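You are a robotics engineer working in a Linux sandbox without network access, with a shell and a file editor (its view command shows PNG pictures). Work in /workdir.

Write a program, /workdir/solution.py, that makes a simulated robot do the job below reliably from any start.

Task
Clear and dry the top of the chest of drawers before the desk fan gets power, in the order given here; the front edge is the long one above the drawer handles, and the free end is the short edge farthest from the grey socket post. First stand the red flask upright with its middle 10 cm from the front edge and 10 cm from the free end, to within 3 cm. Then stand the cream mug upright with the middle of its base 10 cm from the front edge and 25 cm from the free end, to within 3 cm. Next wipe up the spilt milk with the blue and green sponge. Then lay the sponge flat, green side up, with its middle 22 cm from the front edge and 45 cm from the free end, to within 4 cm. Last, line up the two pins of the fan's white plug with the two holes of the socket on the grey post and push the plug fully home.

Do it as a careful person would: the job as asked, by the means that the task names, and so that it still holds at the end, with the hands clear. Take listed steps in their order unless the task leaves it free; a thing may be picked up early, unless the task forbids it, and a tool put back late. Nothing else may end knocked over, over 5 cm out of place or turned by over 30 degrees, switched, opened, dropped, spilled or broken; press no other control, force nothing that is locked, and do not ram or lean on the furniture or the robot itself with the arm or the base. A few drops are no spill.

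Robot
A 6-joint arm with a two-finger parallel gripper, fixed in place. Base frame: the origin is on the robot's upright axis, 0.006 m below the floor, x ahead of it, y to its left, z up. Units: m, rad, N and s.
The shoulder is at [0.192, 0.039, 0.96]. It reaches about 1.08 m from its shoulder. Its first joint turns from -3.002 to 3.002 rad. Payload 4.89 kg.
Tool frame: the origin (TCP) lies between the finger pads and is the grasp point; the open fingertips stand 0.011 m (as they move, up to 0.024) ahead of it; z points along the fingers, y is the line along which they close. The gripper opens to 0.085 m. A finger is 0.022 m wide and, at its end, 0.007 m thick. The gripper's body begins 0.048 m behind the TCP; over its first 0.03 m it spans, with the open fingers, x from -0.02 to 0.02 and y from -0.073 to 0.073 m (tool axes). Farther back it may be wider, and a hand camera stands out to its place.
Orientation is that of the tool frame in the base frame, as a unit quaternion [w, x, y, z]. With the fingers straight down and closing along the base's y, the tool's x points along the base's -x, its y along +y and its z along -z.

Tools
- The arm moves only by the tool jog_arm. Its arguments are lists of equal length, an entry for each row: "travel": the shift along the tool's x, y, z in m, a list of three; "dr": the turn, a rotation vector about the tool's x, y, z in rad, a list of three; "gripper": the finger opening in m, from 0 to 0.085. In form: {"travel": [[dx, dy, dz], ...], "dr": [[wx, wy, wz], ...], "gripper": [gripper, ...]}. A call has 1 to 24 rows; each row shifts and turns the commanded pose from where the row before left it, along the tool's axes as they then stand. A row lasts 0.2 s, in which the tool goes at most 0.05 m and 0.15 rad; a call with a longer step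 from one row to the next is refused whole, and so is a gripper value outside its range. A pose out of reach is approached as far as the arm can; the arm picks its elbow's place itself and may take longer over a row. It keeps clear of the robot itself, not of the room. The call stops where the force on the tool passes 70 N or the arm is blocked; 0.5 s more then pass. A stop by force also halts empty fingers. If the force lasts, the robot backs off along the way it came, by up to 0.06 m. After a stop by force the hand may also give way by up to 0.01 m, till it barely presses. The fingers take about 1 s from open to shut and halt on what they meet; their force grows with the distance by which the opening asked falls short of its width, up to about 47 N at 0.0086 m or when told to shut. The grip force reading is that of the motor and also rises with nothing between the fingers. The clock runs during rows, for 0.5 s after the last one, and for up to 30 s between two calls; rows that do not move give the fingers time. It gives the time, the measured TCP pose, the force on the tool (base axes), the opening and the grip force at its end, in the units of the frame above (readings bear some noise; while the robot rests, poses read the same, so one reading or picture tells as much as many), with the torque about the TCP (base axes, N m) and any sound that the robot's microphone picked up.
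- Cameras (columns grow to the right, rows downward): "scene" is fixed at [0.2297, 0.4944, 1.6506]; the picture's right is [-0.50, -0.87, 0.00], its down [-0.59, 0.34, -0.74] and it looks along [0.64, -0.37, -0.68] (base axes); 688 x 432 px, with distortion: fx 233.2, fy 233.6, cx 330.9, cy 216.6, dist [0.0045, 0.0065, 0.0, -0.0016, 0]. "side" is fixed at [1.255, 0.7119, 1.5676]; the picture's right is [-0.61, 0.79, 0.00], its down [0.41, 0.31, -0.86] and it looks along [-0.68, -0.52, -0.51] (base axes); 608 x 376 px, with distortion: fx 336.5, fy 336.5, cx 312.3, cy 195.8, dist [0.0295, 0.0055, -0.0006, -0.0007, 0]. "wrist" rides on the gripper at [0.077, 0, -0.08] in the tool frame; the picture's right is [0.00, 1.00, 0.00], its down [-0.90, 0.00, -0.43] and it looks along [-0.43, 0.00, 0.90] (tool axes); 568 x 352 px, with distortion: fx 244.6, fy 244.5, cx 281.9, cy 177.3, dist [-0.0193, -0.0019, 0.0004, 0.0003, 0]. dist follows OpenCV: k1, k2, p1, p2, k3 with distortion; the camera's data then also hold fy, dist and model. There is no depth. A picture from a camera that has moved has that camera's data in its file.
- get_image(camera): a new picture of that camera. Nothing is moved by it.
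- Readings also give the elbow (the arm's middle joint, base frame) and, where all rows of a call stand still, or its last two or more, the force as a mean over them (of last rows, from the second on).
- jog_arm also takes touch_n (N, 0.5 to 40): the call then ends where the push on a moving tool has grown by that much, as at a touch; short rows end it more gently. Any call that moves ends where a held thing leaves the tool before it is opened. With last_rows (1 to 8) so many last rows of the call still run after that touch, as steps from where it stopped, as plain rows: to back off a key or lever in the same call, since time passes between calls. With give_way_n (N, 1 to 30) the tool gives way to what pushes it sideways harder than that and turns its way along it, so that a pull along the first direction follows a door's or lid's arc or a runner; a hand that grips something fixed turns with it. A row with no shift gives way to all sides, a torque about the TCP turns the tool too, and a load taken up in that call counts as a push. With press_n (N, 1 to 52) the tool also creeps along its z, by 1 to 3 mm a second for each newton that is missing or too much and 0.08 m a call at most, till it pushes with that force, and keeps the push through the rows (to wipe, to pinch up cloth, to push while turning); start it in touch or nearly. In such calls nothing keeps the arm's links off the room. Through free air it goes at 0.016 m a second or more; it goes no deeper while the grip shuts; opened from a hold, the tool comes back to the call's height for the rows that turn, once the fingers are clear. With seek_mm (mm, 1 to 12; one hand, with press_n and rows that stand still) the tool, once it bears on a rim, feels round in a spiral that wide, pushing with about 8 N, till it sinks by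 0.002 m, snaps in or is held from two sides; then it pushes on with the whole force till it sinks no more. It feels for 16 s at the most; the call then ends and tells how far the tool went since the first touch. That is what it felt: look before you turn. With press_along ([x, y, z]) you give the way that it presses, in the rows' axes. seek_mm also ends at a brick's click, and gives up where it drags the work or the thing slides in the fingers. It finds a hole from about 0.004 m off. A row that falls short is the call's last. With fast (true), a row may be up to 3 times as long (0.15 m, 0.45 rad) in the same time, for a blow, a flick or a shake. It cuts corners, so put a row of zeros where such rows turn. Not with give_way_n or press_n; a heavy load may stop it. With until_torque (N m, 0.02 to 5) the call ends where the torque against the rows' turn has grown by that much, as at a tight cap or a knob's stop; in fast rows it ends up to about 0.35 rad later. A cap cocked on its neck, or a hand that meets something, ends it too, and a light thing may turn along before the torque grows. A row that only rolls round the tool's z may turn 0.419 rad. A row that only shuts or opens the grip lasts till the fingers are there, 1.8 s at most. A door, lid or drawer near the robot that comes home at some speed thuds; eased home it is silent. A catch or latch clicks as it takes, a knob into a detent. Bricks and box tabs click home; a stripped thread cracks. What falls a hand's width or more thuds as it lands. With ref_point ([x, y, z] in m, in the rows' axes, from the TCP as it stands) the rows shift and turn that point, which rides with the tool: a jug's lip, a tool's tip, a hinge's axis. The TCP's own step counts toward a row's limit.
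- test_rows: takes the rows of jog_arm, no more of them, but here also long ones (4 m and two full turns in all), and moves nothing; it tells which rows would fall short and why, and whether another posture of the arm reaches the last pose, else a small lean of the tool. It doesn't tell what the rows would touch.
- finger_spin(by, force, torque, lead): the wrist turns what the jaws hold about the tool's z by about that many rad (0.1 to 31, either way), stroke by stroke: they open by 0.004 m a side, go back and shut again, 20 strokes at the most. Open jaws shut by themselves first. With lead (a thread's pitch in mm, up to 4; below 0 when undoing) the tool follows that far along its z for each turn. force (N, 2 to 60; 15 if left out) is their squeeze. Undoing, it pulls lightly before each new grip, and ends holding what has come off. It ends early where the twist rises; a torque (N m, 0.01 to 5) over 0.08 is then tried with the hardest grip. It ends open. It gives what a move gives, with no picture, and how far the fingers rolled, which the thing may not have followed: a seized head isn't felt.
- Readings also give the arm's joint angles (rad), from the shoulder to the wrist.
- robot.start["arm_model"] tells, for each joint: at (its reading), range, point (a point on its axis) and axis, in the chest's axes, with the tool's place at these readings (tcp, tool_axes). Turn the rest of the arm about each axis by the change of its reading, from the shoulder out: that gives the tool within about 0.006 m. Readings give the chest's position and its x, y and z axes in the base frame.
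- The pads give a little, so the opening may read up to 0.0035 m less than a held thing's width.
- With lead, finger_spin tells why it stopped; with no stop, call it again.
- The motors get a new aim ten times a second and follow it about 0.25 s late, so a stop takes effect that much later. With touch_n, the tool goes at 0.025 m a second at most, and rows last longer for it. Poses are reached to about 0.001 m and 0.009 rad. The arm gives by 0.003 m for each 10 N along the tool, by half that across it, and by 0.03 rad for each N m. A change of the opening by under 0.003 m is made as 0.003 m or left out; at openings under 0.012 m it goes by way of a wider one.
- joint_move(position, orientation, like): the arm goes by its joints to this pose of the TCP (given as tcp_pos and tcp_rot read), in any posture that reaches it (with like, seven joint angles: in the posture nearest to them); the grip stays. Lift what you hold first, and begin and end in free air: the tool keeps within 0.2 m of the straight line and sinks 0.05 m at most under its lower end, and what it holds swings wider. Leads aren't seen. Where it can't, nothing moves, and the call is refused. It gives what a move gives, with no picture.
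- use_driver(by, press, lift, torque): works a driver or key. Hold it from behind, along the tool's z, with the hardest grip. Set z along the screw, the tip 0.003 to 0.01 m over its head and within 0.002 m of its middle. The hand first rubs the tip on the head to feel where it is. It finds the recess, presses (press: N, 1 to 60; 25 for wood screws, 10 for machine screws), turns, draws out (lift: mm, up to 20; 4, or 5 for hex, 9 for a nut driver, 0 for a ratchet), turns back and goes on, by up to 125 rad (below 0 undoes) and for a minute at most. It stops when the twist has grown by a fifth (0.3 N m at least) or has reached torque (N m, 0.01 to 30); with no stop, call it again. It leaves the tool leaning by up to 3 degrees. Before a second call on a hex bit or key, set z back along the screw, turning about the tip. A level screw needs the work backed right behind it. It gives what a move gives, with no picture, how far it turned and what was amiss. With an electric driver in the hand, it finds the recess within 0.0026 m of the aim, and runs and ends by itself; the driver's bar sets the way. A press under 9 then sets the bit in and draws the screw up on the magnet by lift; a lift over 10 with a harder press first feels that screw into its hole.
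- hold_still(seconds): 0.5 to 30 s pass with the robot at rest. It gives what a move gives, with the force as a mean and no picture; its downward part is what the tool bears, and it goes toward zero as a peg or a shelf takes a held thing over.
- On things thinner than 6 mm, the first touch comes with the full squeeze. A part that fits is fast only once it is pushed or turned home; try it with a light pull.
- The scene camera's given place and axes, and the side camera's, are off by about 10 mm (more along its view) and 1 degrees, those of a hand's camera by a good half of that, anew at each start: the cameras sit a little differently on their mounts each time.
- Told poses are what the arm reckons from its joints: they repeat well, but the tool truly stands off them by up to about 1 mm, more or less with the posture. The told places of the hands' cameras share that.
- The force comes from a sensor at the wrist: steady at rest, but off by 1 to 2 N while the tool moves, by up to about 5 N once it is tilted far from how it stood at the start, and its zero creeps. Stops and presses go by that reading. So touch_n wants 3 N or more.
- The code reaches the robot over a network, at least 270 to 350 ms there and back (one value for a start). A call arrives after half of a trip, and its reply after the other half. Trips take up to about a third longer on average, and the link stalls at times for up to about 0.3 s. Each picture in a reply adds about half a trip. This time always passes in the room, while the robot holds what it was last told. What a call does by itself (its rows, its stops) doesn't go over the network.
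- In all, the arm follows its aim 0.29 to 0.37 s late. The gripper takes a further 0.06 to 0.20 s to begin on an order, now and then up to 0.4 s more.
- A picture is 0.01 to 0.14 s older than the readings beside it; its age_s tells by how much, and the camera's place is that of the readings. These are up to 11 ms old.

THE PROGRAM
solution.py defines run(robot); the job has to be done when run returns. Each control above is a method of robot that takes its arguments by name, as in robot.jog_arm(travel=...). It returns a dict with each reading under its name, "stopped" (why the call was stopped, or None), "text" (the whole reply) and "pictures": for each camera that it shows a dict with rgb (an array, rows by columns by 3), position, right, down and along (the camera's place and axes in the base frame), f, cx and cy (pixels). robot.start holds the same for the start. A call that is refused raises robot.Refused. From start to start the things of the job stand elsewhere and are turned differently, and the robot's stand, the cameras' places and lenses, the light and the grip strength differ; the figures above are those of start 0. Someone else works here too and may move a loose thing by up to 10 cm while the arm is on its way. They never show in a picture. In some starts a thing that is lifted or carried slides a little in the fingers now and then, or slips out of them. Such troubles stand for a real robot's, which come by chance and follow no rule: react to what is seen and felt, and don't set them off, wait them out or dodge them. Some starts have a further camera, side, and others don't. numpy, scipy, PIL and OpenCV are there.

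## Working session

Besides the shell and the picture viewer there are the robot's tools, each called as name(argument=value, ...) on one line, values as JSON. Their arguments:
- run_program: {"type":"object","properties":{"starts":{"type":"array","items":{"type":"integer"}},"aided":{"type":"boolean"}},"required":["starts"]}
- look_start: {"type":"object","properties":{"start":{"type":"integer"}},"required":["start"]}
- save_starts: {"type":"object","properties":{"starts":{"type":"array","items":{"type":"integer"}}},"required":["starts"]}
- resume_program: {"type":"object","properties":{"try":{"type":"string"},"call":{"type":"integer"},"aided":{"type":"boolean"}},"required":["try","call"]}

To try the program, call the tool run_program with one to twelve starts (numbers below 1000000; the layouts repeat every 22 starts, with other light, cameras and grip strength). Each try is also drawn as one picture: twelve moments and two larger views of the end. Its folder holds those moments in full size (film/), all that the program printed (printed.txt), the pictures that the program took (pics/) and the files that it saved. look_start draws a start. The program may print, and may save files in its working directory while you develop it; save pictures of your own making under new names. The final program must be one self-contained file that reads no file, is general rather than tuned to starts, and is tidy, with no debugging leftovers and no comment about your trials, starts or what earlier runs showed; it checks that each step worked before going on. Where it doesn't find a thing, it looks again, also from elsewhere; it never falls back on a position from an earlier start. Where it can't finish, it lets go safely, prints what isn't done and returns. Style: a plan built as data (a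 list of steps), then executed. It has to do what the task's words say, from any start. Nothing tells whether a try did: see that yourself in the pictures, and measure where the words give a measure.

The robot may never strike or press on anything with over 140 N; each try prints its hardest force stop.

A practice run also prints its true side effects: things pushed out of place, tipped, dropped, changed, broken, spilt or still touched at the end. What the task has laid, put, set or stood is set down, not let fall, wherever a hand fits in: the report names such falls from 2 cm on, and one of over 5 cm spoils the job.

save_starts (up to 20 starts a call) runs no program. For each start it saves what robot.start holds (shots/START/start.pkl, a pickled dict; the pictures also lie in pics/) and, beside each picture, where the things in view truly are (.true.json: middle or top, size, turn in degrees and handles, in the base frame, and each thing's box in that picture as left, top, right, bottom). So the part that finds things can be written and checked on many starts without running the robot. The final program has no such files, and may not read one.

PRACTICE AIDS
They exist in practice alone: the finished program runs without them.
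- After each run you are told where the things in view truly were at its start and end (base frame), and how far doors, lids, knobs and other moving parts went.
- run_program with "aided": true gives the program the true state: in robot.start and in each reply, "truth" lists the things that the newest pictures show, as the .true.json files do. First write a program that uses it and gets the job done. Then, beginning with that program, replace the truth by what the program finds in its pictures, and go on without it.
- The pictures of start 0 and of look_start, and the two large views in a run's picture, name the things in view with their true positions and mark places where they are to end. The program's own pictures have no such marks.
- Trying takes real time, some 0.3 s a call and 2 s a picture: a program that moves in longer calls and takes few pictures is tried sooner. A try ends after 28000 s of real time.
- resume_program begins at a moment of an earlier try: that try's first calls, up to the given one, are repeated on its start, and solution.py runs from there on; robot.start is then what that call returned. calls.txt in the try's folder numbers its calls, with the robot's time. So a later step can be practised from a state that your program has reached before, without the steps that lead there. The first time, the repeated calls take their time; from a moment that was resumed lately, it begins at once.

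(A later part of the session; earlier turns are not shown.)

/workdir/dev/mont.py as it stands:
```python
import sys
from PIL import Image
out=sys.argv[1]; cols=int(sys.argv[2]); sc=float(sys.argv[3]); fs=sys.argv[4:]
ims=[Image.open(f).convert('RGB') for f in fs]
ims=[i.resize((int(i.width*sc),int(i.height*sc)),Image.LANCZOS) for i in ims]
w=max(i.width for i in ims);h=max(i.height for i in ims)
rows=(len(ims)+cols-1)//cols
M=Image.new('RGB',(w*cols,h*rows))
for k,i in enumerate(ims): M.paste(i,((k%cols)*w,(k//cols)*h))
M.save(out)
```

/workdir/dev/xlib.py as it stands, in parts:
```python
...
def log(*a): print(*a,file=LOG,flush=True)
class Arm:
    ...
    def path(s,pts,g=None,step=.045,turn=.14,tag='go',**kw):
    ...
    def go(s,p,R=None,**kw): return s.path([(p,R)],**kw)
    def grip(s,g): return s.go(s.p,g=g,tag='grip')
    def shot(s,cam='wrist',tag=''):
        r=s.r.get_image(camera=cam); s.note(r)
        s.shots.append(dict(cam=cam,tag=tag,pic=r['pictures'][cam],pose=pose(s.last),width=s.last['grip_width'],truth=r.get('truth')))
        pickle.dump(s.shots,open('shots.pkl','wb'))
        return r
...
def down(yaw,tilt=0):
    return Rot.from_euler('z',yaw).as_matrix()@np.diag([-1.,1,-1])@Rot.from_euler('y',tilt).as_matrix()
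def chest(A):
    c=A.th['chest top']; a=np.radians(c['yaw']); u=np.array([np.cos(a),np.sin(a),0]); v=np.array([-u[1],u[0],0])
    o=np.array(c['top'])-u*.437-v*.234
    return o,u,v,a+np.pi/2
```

```bash
cd /workdir; d=$(ls -d runs/*_start12 | tail -1); sed -e 's/err \[[^]]*\]//' $d/log.txt | cut -c1-400;  python3 dev/mont.py pics/m1.png 3 1.1 $(ls $d/pics/*.png | tail -9)
```

```text
go 1.1 [ 0.4194 -0.2217  1.2997]  F [0.0, 0.1, -0.2] M [-0.01, -0.01, -0.01] g 0.0852 0.1 q [-0.88, -0.14, 0.0, 1.28, 1.15, 1.57, -0.87] []
go 5.2 [ 0.4621 -0.3689  1.0962]  F [1.9, 0.1, 2.4] M [-0.11, 0.22, 0.09] g 0.0604 0.0 q [-1.02, 0.31, 0.0, 1.28, 1.21, 1.52, -3.0] []
go 7.3 [ 0.4484 -0.3344  1.0039]  F [1.5, -0.1, 2.4] M [-0.08, 0.16, 0.07] g 0.0604 0.0 q [-1.0, 0.26, 0.0, 1.58, 1.46, 1.51, -2.99] []
go 10.9 [ 0.4406 -0.3173  0.9571]  F [1.6, -0.2, 2.7] M [-0.1, 0.16, 0.08] g 0.0604 0.0 q [-1.0, 0.26, 0.0, 1.72, 1.59, 1.51, -2.98] []
grip 17.5 [ 0.441 -0.317  0.958]  F [2.7, -0.5, 4.8] M [-0.05, 0.15, 0.08] g 0.0384 51.4 q [-1.0, 0.25, 0.0, 1.72, 1.59, 1.5, -2.99] ['mean force: [2.8, -0.25, 4.81]']
{'name': 'desk fan plug', 'centre': [0.438, -0.306, 0.931], 'size': [0.036, 0.04, 0.043], 'yaw': -157.0, 'tilt': 34, 'foot_top_z': [0.902, 0.96]}
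go 19.6 [ 0.4405 -0.3167  0.9969]  F [3.7, 0.1, 0.5] M [-0.05, 0.18, 0.12] g 0.0384 51.8 q [-1.0, 0.22, 0.0, 1.65, 1.5, 1.5, -2.99] []
go 24.0 [ 0.4701 -0.4415  1.0463]  F [-2.2, 3.7, -10.0] M [-0.54, -0.18, 0.77] g 0.0376 51.6 q [-0.78, 0.36, 0.0, 2.1, 3.49, 2.3, -2.76] []
{'name': 'desk fan plug', 'centre': [0.472, -0.472, 1.034], 'size': [0.036, 0.04, 0.043], 'yaw': -175.0, 'tilt': 122, 'foot_top_z': [1.005, 1.063]} [ 0.4682 -0.529   1.042 ]
go 25.7 [ 0.4701 -0.4754  1.0462]  F [-1.6, 4.3, -11.0] M [-0.54, -0.18, 0.82] g 0.0376 51.3 q [-0.83, 0.39, 0.0, 2.05, 3.5, 2.25, -2.8] []
{'name': 'desk fan plug', 'centre': [0.471, -0.506, 1.034], 'size': [0.036, 0.04, 0.043], 'yaw': -175.0, 'tilt': 122, 'foot_top_z': [1.004, 1.063]} [ 0.4682 -0.529   1.042 ]
go 27.8 [ 0.4699 -0.4785  1.0462]  F [-2.4, 3.1, -9.2] M [-0.51, -0.21, 0.72] g 0.0376 52.2 q [-0.84, 0.39, 0.0, 2.05, 3.5, 2.24, -2.8] ["stopped in row 4: the force on the tool changed by as much as was asked; the commanded pose now lies on the row's line, as far along as the tool got"]
{'name': 'desk fan plug', 'centre': [0.471, -0.509, 1.034], 'size': [0.036, 0.04, 0.043], 'yaw': -175.0, 'tilt': 122, 'foot_top_z': [1.005, 1.063]} [ 0.4682 -0.529   1.042 ]
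go 42.3 [ 0.4701 -0.4843  1.0409]  F [-3.8, 2.5, -6.9] M [-0.59, -0.16, 0.71] g 0.0364 51.6 q [-0.81, 0.48, 0.0, 2.01, 3.6, 2.35, -2.82] ['mean force: [-3.33, 9.71, -7.7]', 'the tool went since the first touch: [0.0004, -0.0046, -0.006]', 'stopped in row 5: it sank and bears again, or is held from two sides; the commanded pose is now the measured one']
{'name': 'desk fan plug', 'centre': [0.468, -0.514, 1.031], 'size': [0.036, 0.04, 0.043], 'yaw': 178.0, 'tilt': 127, 'foot_top_z': [1.002, 1.06]} [ 0.4682 -0.529   1.042 ] [ 0.4686 -0.5031  1.0476]
go 45.9 [ 0.47   -0.4847  1.0413]  F [-10.7, 48.5, -10.4] M [-0.47, -0.31, 0.79] g 0.0364 51.8 q [-0.82, 0.47, 0.0, 2.01, 3.58, 2.33, -2.82] ['mean force: [-10.45, 41.91, -9.77]']
{'name': 'desk fan plug', 'centre': [0.468, -0.514, 1.031], 'size': [0.036, 0.04, 0.043], 'yaw': 178.0, 'tilt': 127, 'foot_top_z': [1.002, 1.06]} [ 0.4682 -0.529   1.042 ]
grip 49.8 [ 0.4702 -0.484   1.0409]  F [-5.2, 0.2, -5.3] M [-0.7, -0.21, 0.63] g 0.06 0.0 q [-0.82, 0.47, 0.0, 2.01, 3.58, 2.33, -2.82] ['mean force: [-5.11, 0.93, -5.77]']
go 51.2 [ 0.475  -0.4257  1.0664]  F [-5.2, 0.1, -5.4] M [-0.73, -0.2, 0.62] g 0.06 0.1 q [-0.71, 0.37, 0.0, 2.07, 3.51, 2.44, -2.76] []
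{'name': 'desk fan plug', 'centre': [0.447, -0.495, 0.932], 'size': [0.036, 0.04, 0.043], 'yaw': 140.0, 'tilt': 36, 'foot_top_z': [0.9, 0.963]} [ 0.4682 -0.529   1.042 ]
```

View /workdir/pics/m1.png

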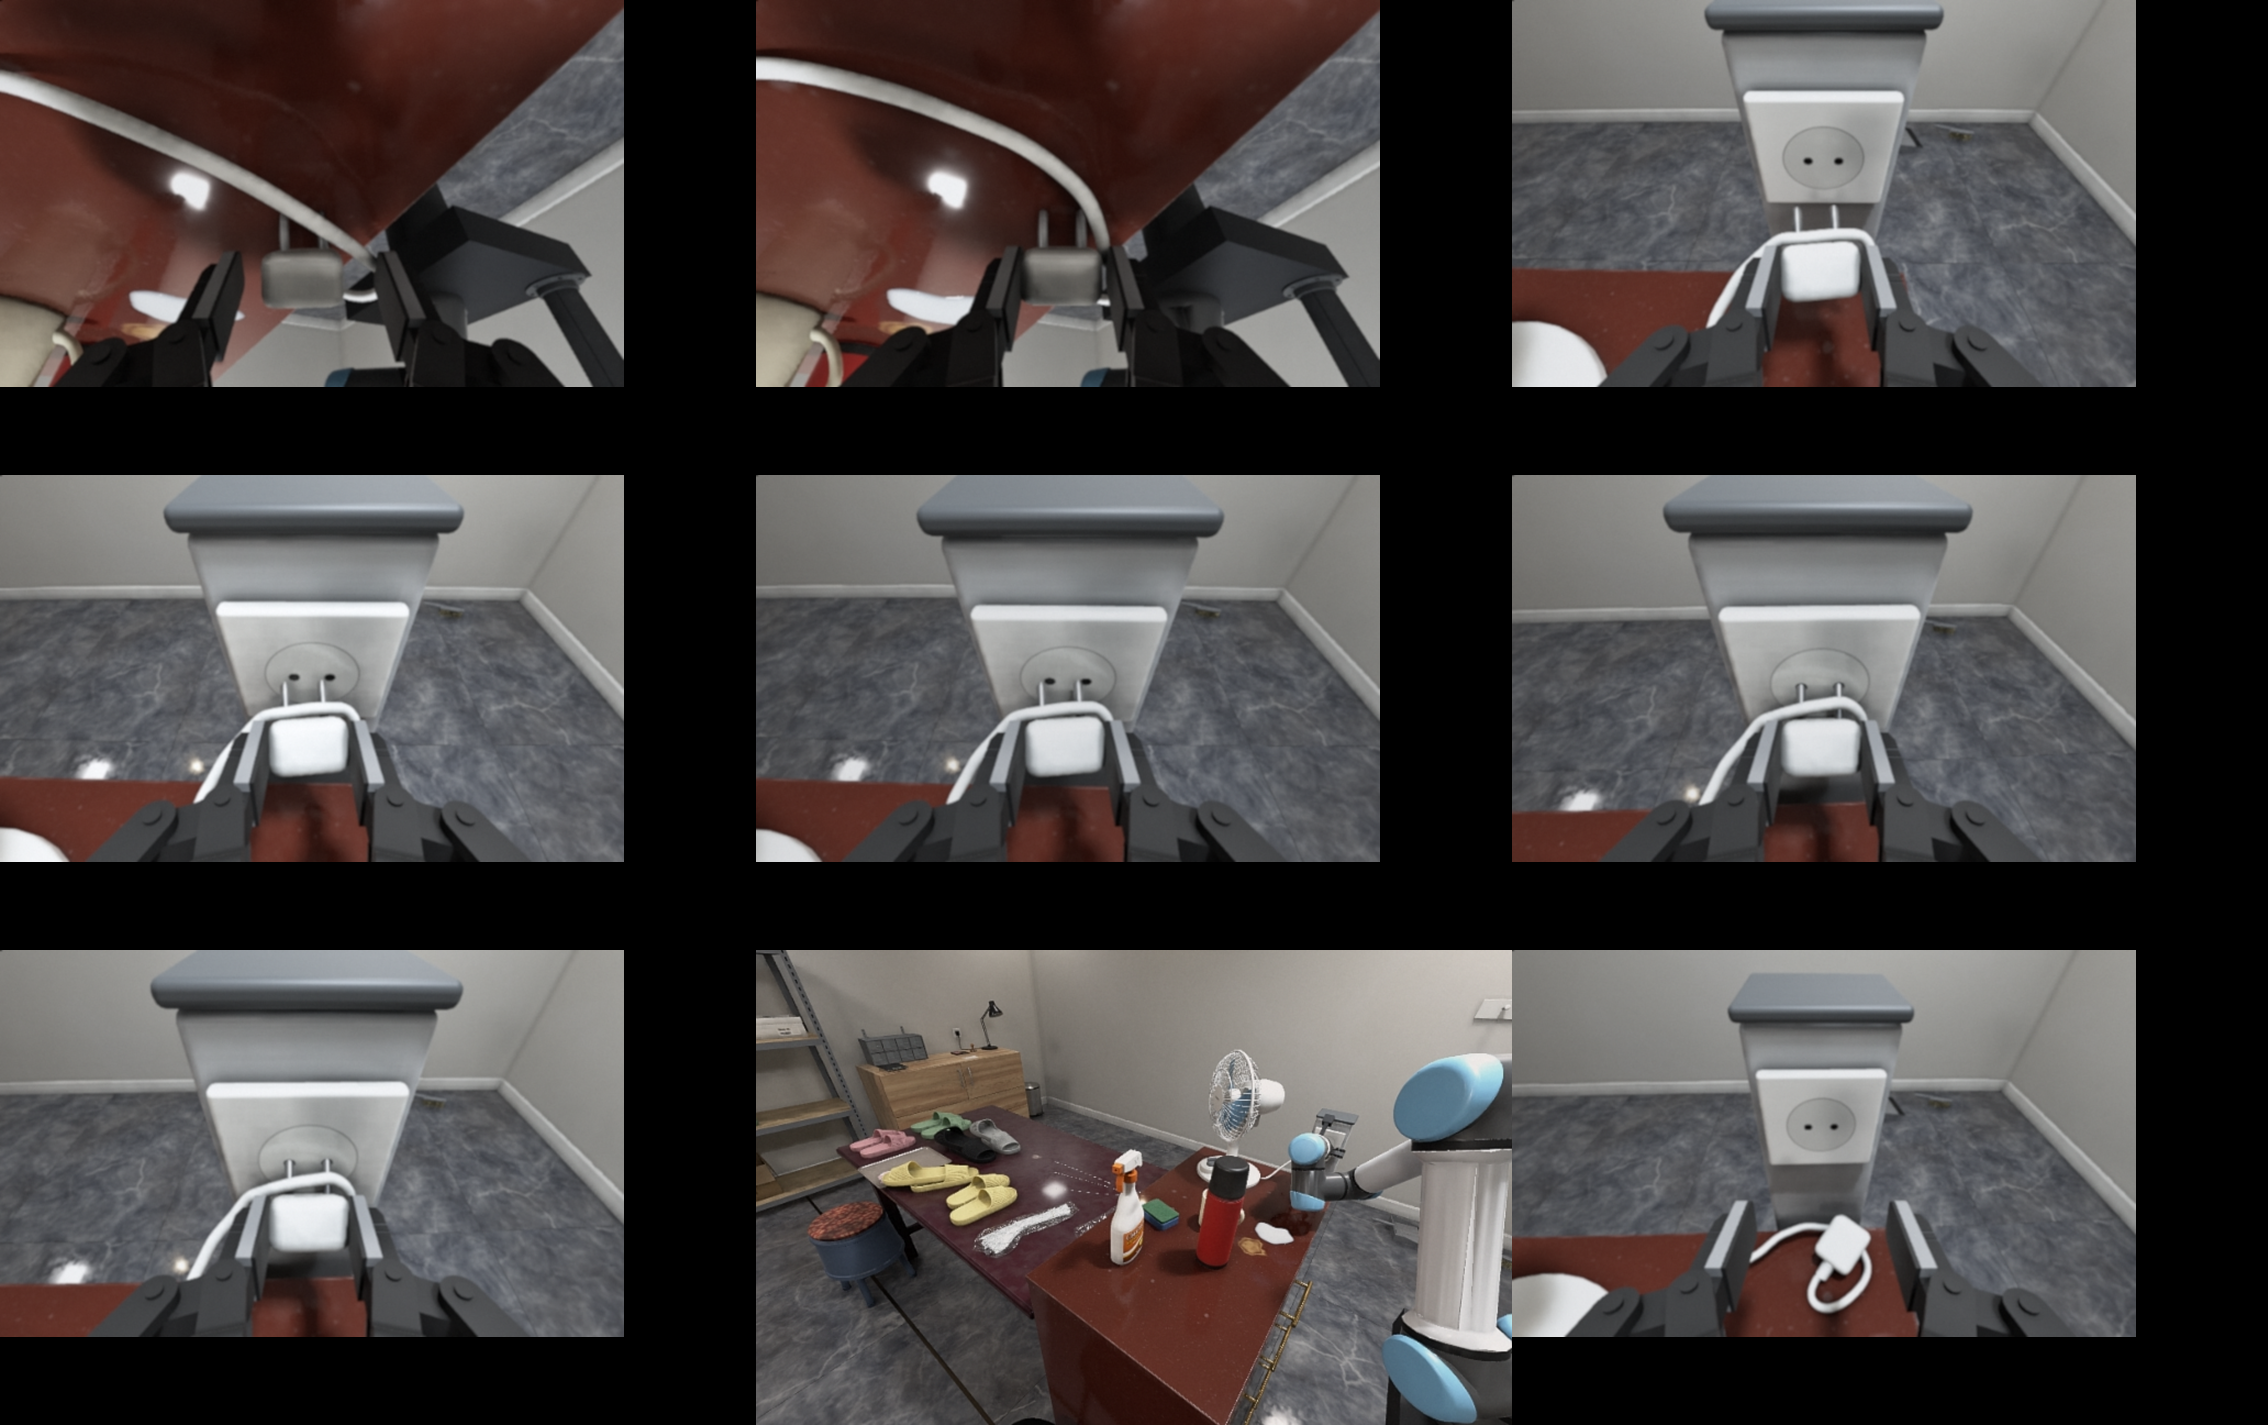

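```bash
cd /workdir; cat >> dev/xlib.py <<'E'
def ik(p,R):
    B=np.array([.06,0,.96]); z=R[:,2]; W=p-.242*z-B
    q1=np.arctan2(W[1],W[0])-np.arcsin(min(1,.134/np.hypot(W[0],W[1])))
    n=np.array([-np.sin(q1),np.cos(q1),0]); f=np.array([n[1],-n[0],0])
    e=np.cross(z,n); s=np.linalg.norm(e); e/=s
    W1=W-.1*e; d=np.hypot(W1@f,W1[2])
    q6=np.arctan2(np.cross(-e,R[:,0])@z,-e@R[:,0])
    return d,q6,s
CAM=np.array([.077,0,-.08])
def view(A,c,yaw,pitch,tag,hmin):
    R=down(yaw,.445-np.radians(pitch)); c=c.copy()
    while ik(c-R@CAM,R)[0]>.79:
        if c[2]>hmin: c[2]-=.01
        else: c[:2]*=.98
    A.go(c-R@CAM,R); return A.shot(tag=tag)
E
cat > solution.py <<'E'
import sys; sys.path.insert(0,'/workdir/dev')
from xlib import *
def run(robot):
    A=Arm(robot)
    A.go([A.p[0],A.p[1],1.40])
    view(A,np.array([.40,.05,1.55]),0,25,'first',1.3)
    o,u,v,a=chest(A); rad=np.radians
    P=lambda x,y,z:o+x*u+y*v+z*Z
    def survey(tag):
        view(A,P(.44,.14,.58),a,18,tag,o[2]+.48)
        view(A,P(.05,.04,.48),a-rad(70),22,tag,o[2]+.42)
        view(A,P(.22,.06,.42),a+rad(80),22,tag,o[2]+.42)
        view(A,P(.44,-.06,.52),a,35,tag,o[2]+.42)
        view(A,P(.84,.02,.48),a+rad(55),25,tag,o[2]+.42)
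        view(A,P(.66,.04,.42),a-rad(85),30,tag,o[2]+.40)
    survey('survey')
    A.go(P(.45,.05,.36),down(a))
    def centre(n):
        m=A.th[n]; y=np.radians(m.get('yaw',0)); c=np.array(m['centre']); c[2]=o[2]
        return c-np.array([np.cos(y),np.sin(y),0])*(.019 if n=='mug' else 0)
    for n,goal,h in (('vacuum flask',P(.1,.093,0),.228),('mug',P(.25,.093,0),.068)):
        for k in range(4):
            c=centre(n)
            if np.linalg.norm(c-goal)<.015 or A.th[n]['tilt']>5: break
            A.go(c+Z*.36); A.go(c+Z*(h+.13)); A.shot(tag=n)
            if np.linalg.norm(centre(n)-c)>.003: log('MOVED',n,centre(n)-c); c=centre(n)
            A.go(c+Z*(h+.07)); A.shot(tag=n)
            if np.linalg.norm(centre(n)-c)>.003: log('MOVED late',n,centre(n)-c); continue
            if A.go(c+Z*h,touch_n=6)['stopped']: log('TOUCH'); A.go(A.p+Z*.1); A.shot(); continue
            A.grip(0)
            r=A.go(c+Z*(h+.035),step=.01); A.shot(tag='held '+n); log('LIFT',n,A.last['wrist_force'],A.last['finger_force'],A.th[n]['foot_top_z'][0]-o[2])
            if not r['stopped']: r=A.go(goal+Z*(h+.035),step=.02)
            if r['stopped']: log('SLIP',n)
            else: A.go(A.p-Z*.05,touch_n=5); log('SET',n,A.p[2]-o[2]-h)
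            A.grip(.085); A.go(A.p+Z*.12); A.shot(tag=n); log('AFTER',A.th[n])
        A.go([A.p[0],A.p[1],o[2]+.36])
    c=centre('sponge'); A.go(c+Z*.33); A.shot(tag='sponge')
    A.go(P(.45,.05,.36))
    survey('survey2')
    A.go(P(.52,.09,.25),down(a)); A.go(P(.52,.09,.14)); A.shot(tag='milk')
    pl=np.array(A.th['desk fan plug']['centre']); x,y=(pl-o)@u,(pl-o)@v
    def at(cu,cv,cz,tag='plug',t=pl):
        c=P(cu,cv,cz); d=t-c
        view(A,c,np.arctan2(d[1],d[0]),np.degrees(np.arctan2(np.hypot(d[0],d[1]),-d[2]))+5,tag,o[2]+cz)
    at(x-.15,y-.02,.17)
    at(min(x-.06,.74),y-.12,.19)
    A.go(A.p+Z*.06)
    view(A,P(min(x,.79),max(y-.03,.01),.24),a,12,'plug',o[2]+.24)
    view(A,P(min(x+.09,.80),y-.09,.22),a+rad(30),30,'plug',o[2]+.22)
    A.go(P(.7,.05,.22),down(a))
    view(A,P(min(x-.06,.74),.12,.22),a-rad(100),20,'plug',o[2]+.22)
    so=np.array(A.th['socket']['centre'])
    at(.72,.08,.25,'socket',so)
    at(.75,-.03,.23,'socket',so)
E
```

```text
(no output)
```

run_program(starts=[22,1,10], aided=true)

```text
start 22: the program ran to its end; ended at 147 s after 80 calls; force stops 0; side effects: sponge was laid on the spill, not wiped over it; picture: runs/007_start22/film.png
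truly, at the start (base frame, m): vacuum flask middle [0.52, 0.353, 1.053], turned 173.0 degrees; chest top top [0.633, 0.077, 0.926], turned -84.0 degrees; mug middle [0.494, -0.122, 0.974], turned -174.0 degrees; sponge middle [0.628, 0.156, 0.943]; desk fan plug middle [0.512, -0.303, 0.948], turned 53.0 degrees; socket middle [0.521, -0.4, 1.056], turned -174.0 degrees
truly, at the end (base frame, m): vacuum flask middle [0.458, 0.397, 1.053], turned 173.0 degrees; chest top top [0.633, 0.077, 0.926], turned -84.0 degrees; mug middle [0.453, 0.247, 0.974], turned -174.0 degrees; sponge middle [0.628, 0.156, 0.943]; desk fan plug middle [0.512, -0.303, 0.948], turned 53.0 degrees; socket middle [0.521, -0.4, 1.056], turned -174.0 degrees; desk fan cord middle [0.576, -0.292, 0.944]; desk fan middle [0.734, -0.178, 1.126], turned 116.0 degrees; desk fan vanes middle [0.772, -0.16, 1.191], turned to -0.0 degrees (shut 0.0, open 180.0); desk fan speed dial middle [0.797, -0.147, 0.974], turned to 0.0 degrees (shut 0.0, open 120.0)
truly, parts that move: desk fan vanes turns from 0 (shut) to 180 (open) degrees: -0 at the start, -0 to -0 on the way, -0 at the end; spray bottle trigger turns from 0 (shut) to 20 (open) degrees: -0 at the start, -0 to -0 on the way, -0 at the end; desk fan speed dial turns from 0 (shut) to 120 (open) degrees: 0 at the start, 0 to 0 on the way, 0 at the end; top chest drawer slides from 0 (shut) to 381 (open) mm: -0 at the start, -0 to -0 on the way, -0 at the end; second chest drawer slides from 0 (shut) to 381 (open) mm: 0 at the start, 0 to 0 on the way, 0 at the end

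start 1: the program ran to its end; ended at 148 s after 85 calls; force stops 0; side effects: sponge was laid on the spill, not wiped over it; picture: runs/007_start1/film.png
truly, at the start (base frame, m): vacuum flask middle [0.628, 0.11, 1.04], turned -61.0 degrees; chest top top [0.619, -0.129, 0.914], turned -95.0 degrees; mug middle [0.607, -0.178, 0.961], turned 175.0 degrees; sponge middle [0.629, -0.02, 0.93]; desk fan plug middle [0.423, -0.431, 0.934], turned -178.0 degrees; socket middle [0.419, -0.577, 1.044], turned 175.0 degrees; desk fan vanes middle [0.71, -0.388, 1.179], turned to -0.0 degrees (shut 0.0, open 180.0)
truly, at the end (base frame, m): vacuum flask middle [0.508, 0.218, 1.04], turned -61.0 degrees; chest top top [0.619, -0.129, 0.914], turned -95.0 degrees; mug middle [0.475, 0.072, 0.961], turned 172.0 degrees; sponge middle [0.629, -0.02, 0.93]; desk fan plug middle [0.423, -0.431, 0.934], turned -178.0 degrees; socket middle [0.419, -0.577, 1.044], turned 175.0 degrees; desk fan cord middle [0.459, -0.421, 0.937]; desk fan middle [0.67, -0.399, 1.113], turned 105.0 degrees; desk fan vanes middle [0.71, -0.388, 1.179], turned to -0.0 degrees (shut 0.0, open 180.0); desk fan speed dial middle [0.738, -0.38, 0.961], turned to 0.0 degrees (shut 0.0, open 120.0)
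truly, parts that move: desk fan vanes turns from 0 (shut) to 180 (open) degrees: -0 at the start, -0 to -0 on the way, -0 at the end; spray bottle trigger turns from 0 (shut) to 20 (open) degrees: -0 at the start, -0 to -0 on the way, -0 at the end; desk fan speed dial turns from 0 (shut) to 120 (open) degrees: 0 at the start, 0 to 0 on the way, 0 at the end; top chest drawer slides from 0 (shut) to 381 (open) mm: -0 at the start, -0 to -0 on the way, -0 at the end; second chest drawer slides from 0 (shut) to 381 (open) mm: 0 at the start, 0 to 0 on the way, 0 at the end

start 10: the program ran to its end; ended at 140 s after 80 calls; force stops 0; side effects: sponge was laid on the spill, not wiped over it; picture: runs/007_start10/film.png
truly, at the start (base frame, m): vacuum flask middle [0.271, 0.493, 1.053], turned 167.0 degrees; chest top top [0.512, 0.444, 0.927], turned -47.0 degrees; mug middle [0.49, 0.186, 0.974], turned -137.0 degrees; sponge middle [0.482, 0.482, 0.943]; desk fan plug middle [0.689, 0.036, 0.948], turned 151.0 degrees; socket middle [0.713, -0.004, 1.057], turned -137.0 degrees
truly, at the end (base frame, m): vacuum flask middle [0.18, 0.594, 1.053], turned 167.0 degrees; mug middle [0.269, 0.473, 0.974], turned -137.0 degrees; sponge middle [0.482, 0.482, 0.943]; desk fan plug middle [0.689, 0.036, 0.948], turned 151.0 degrees; socket middle [0.713, -0.004, 1.057], turned -137.0 degrees; desk fan cord middle [0.705, 0.13, 0.953]; desk fan middle [0.748, 0.302, 1.126], turned 153.0 degrees; desk fan vanes middle [0.766, 0.339, 1.192], turned to -0.0 degrees (shut 0.0, open 180.0); desk fan speed dial middle [0.779, 0.364, 0.974], turned to 0.0 degrees (shut 0.0, open 120.0)
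truly, parts that move: desk fan vanes turns from 0 (shut) to 180 (open) degrees: -0 at the start, -0 to -0 on the way, -0 at the end; spray bottle trigger turns from 0 (shut) to 20 (open) degrees: -0 at the start, -0 to -0 on the way, -0 at the end; desk fan speed dial turns from 0 (shut) to 120 (open) degrees: 0 at the start, 0 to 0 on the way, 0 at the end; top chest drawer slides from 0 (shut) to 381 (open) mm: -0 at the start, -0 to -0 on the way, -0 at the end; second chest drawer slides from 0 (shut) to 381 (open) mm: 0 at the start, 0 to 0 on the way, 0 at the end
```

```bash
cd /workdir; grep -hE '^(MOVED|SLIP|LIFT|TOUCH|SET)' runs/007*/log.txt | cut -c1-100; cat > dev/sh.py <<'E'
import sys,pickle,cv2,numpy as np
def tile(ims,cols,out='/workdir/pics/m1.png',sc=1):
    h=max(i.shape[0] for i in ims); w=max(i.shape[1] for i in ims); rows=(len(ims)+cols-1)//cols
    M=np.zeros((rows*h,cols*w,3),np.uint8)
    for k,i in enumerate(ims):
        if i.ndim==2: i=np.dstack([i]*3)
        M[k//cols*h:k//cols*h+i.shape[0],k%cols*w:k%cols*w+i.shape[1]]=i
    if sc!=1: M=cv2.resize(M,None,fx=sc,fy=sc,interpolation=cv2.INTER_AREA if sc<1 else cv2.INTER_CUBIC)
    cv2.imwrite(out,M[...,::-1])
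if __name__=='__main__':
    tags=sys.argv[1].split(','); ims=[]
    for d in sys.argv[4:]:
        ims+=[s['pic']['rgb'] for s in pickle.load(open(d+'/shots.pkl','rb')) if s['tag'] in tags]
    tile(ims,int(sys.argv[2]),sc=float(sys.argv[3]))
E
python3 dev/sh.py first,survey,milk,plug,socket 4 0.85 runs/007_start1
```

```text
LIFT vacuum flask [0.4, -0.3, -8.6] 50.1 0.03199999999999992
SET vacuum flask 0.002400000000000041
MOVED late mug [0.0528 0.0287 0.    ]
LIFT mug [0.6, -0.2, -3.1] 53.1 0.03399999999999992
SET mug 0.0005000000000000004
LIFT vacuum flask [-0.3, -0.1, -8.3] 55.3 0.03199999999999992
SET vacuum flask 0.002199999999999952
LIFT mug [0.1, 0.1, -3.1] 57.3 0.03399999999999992
SET mug 0.00039999999999990044
LIFT vacuum flask [-0.3, -1.0, -8.2] 49.4 0.03299999999999992
SET vacuum flask 0.001599999999999907
LIFT mug [-0.2, -1.1, -3.6] 52.5 0.03599999999999992
SET mug -0.0016000000000001013
```

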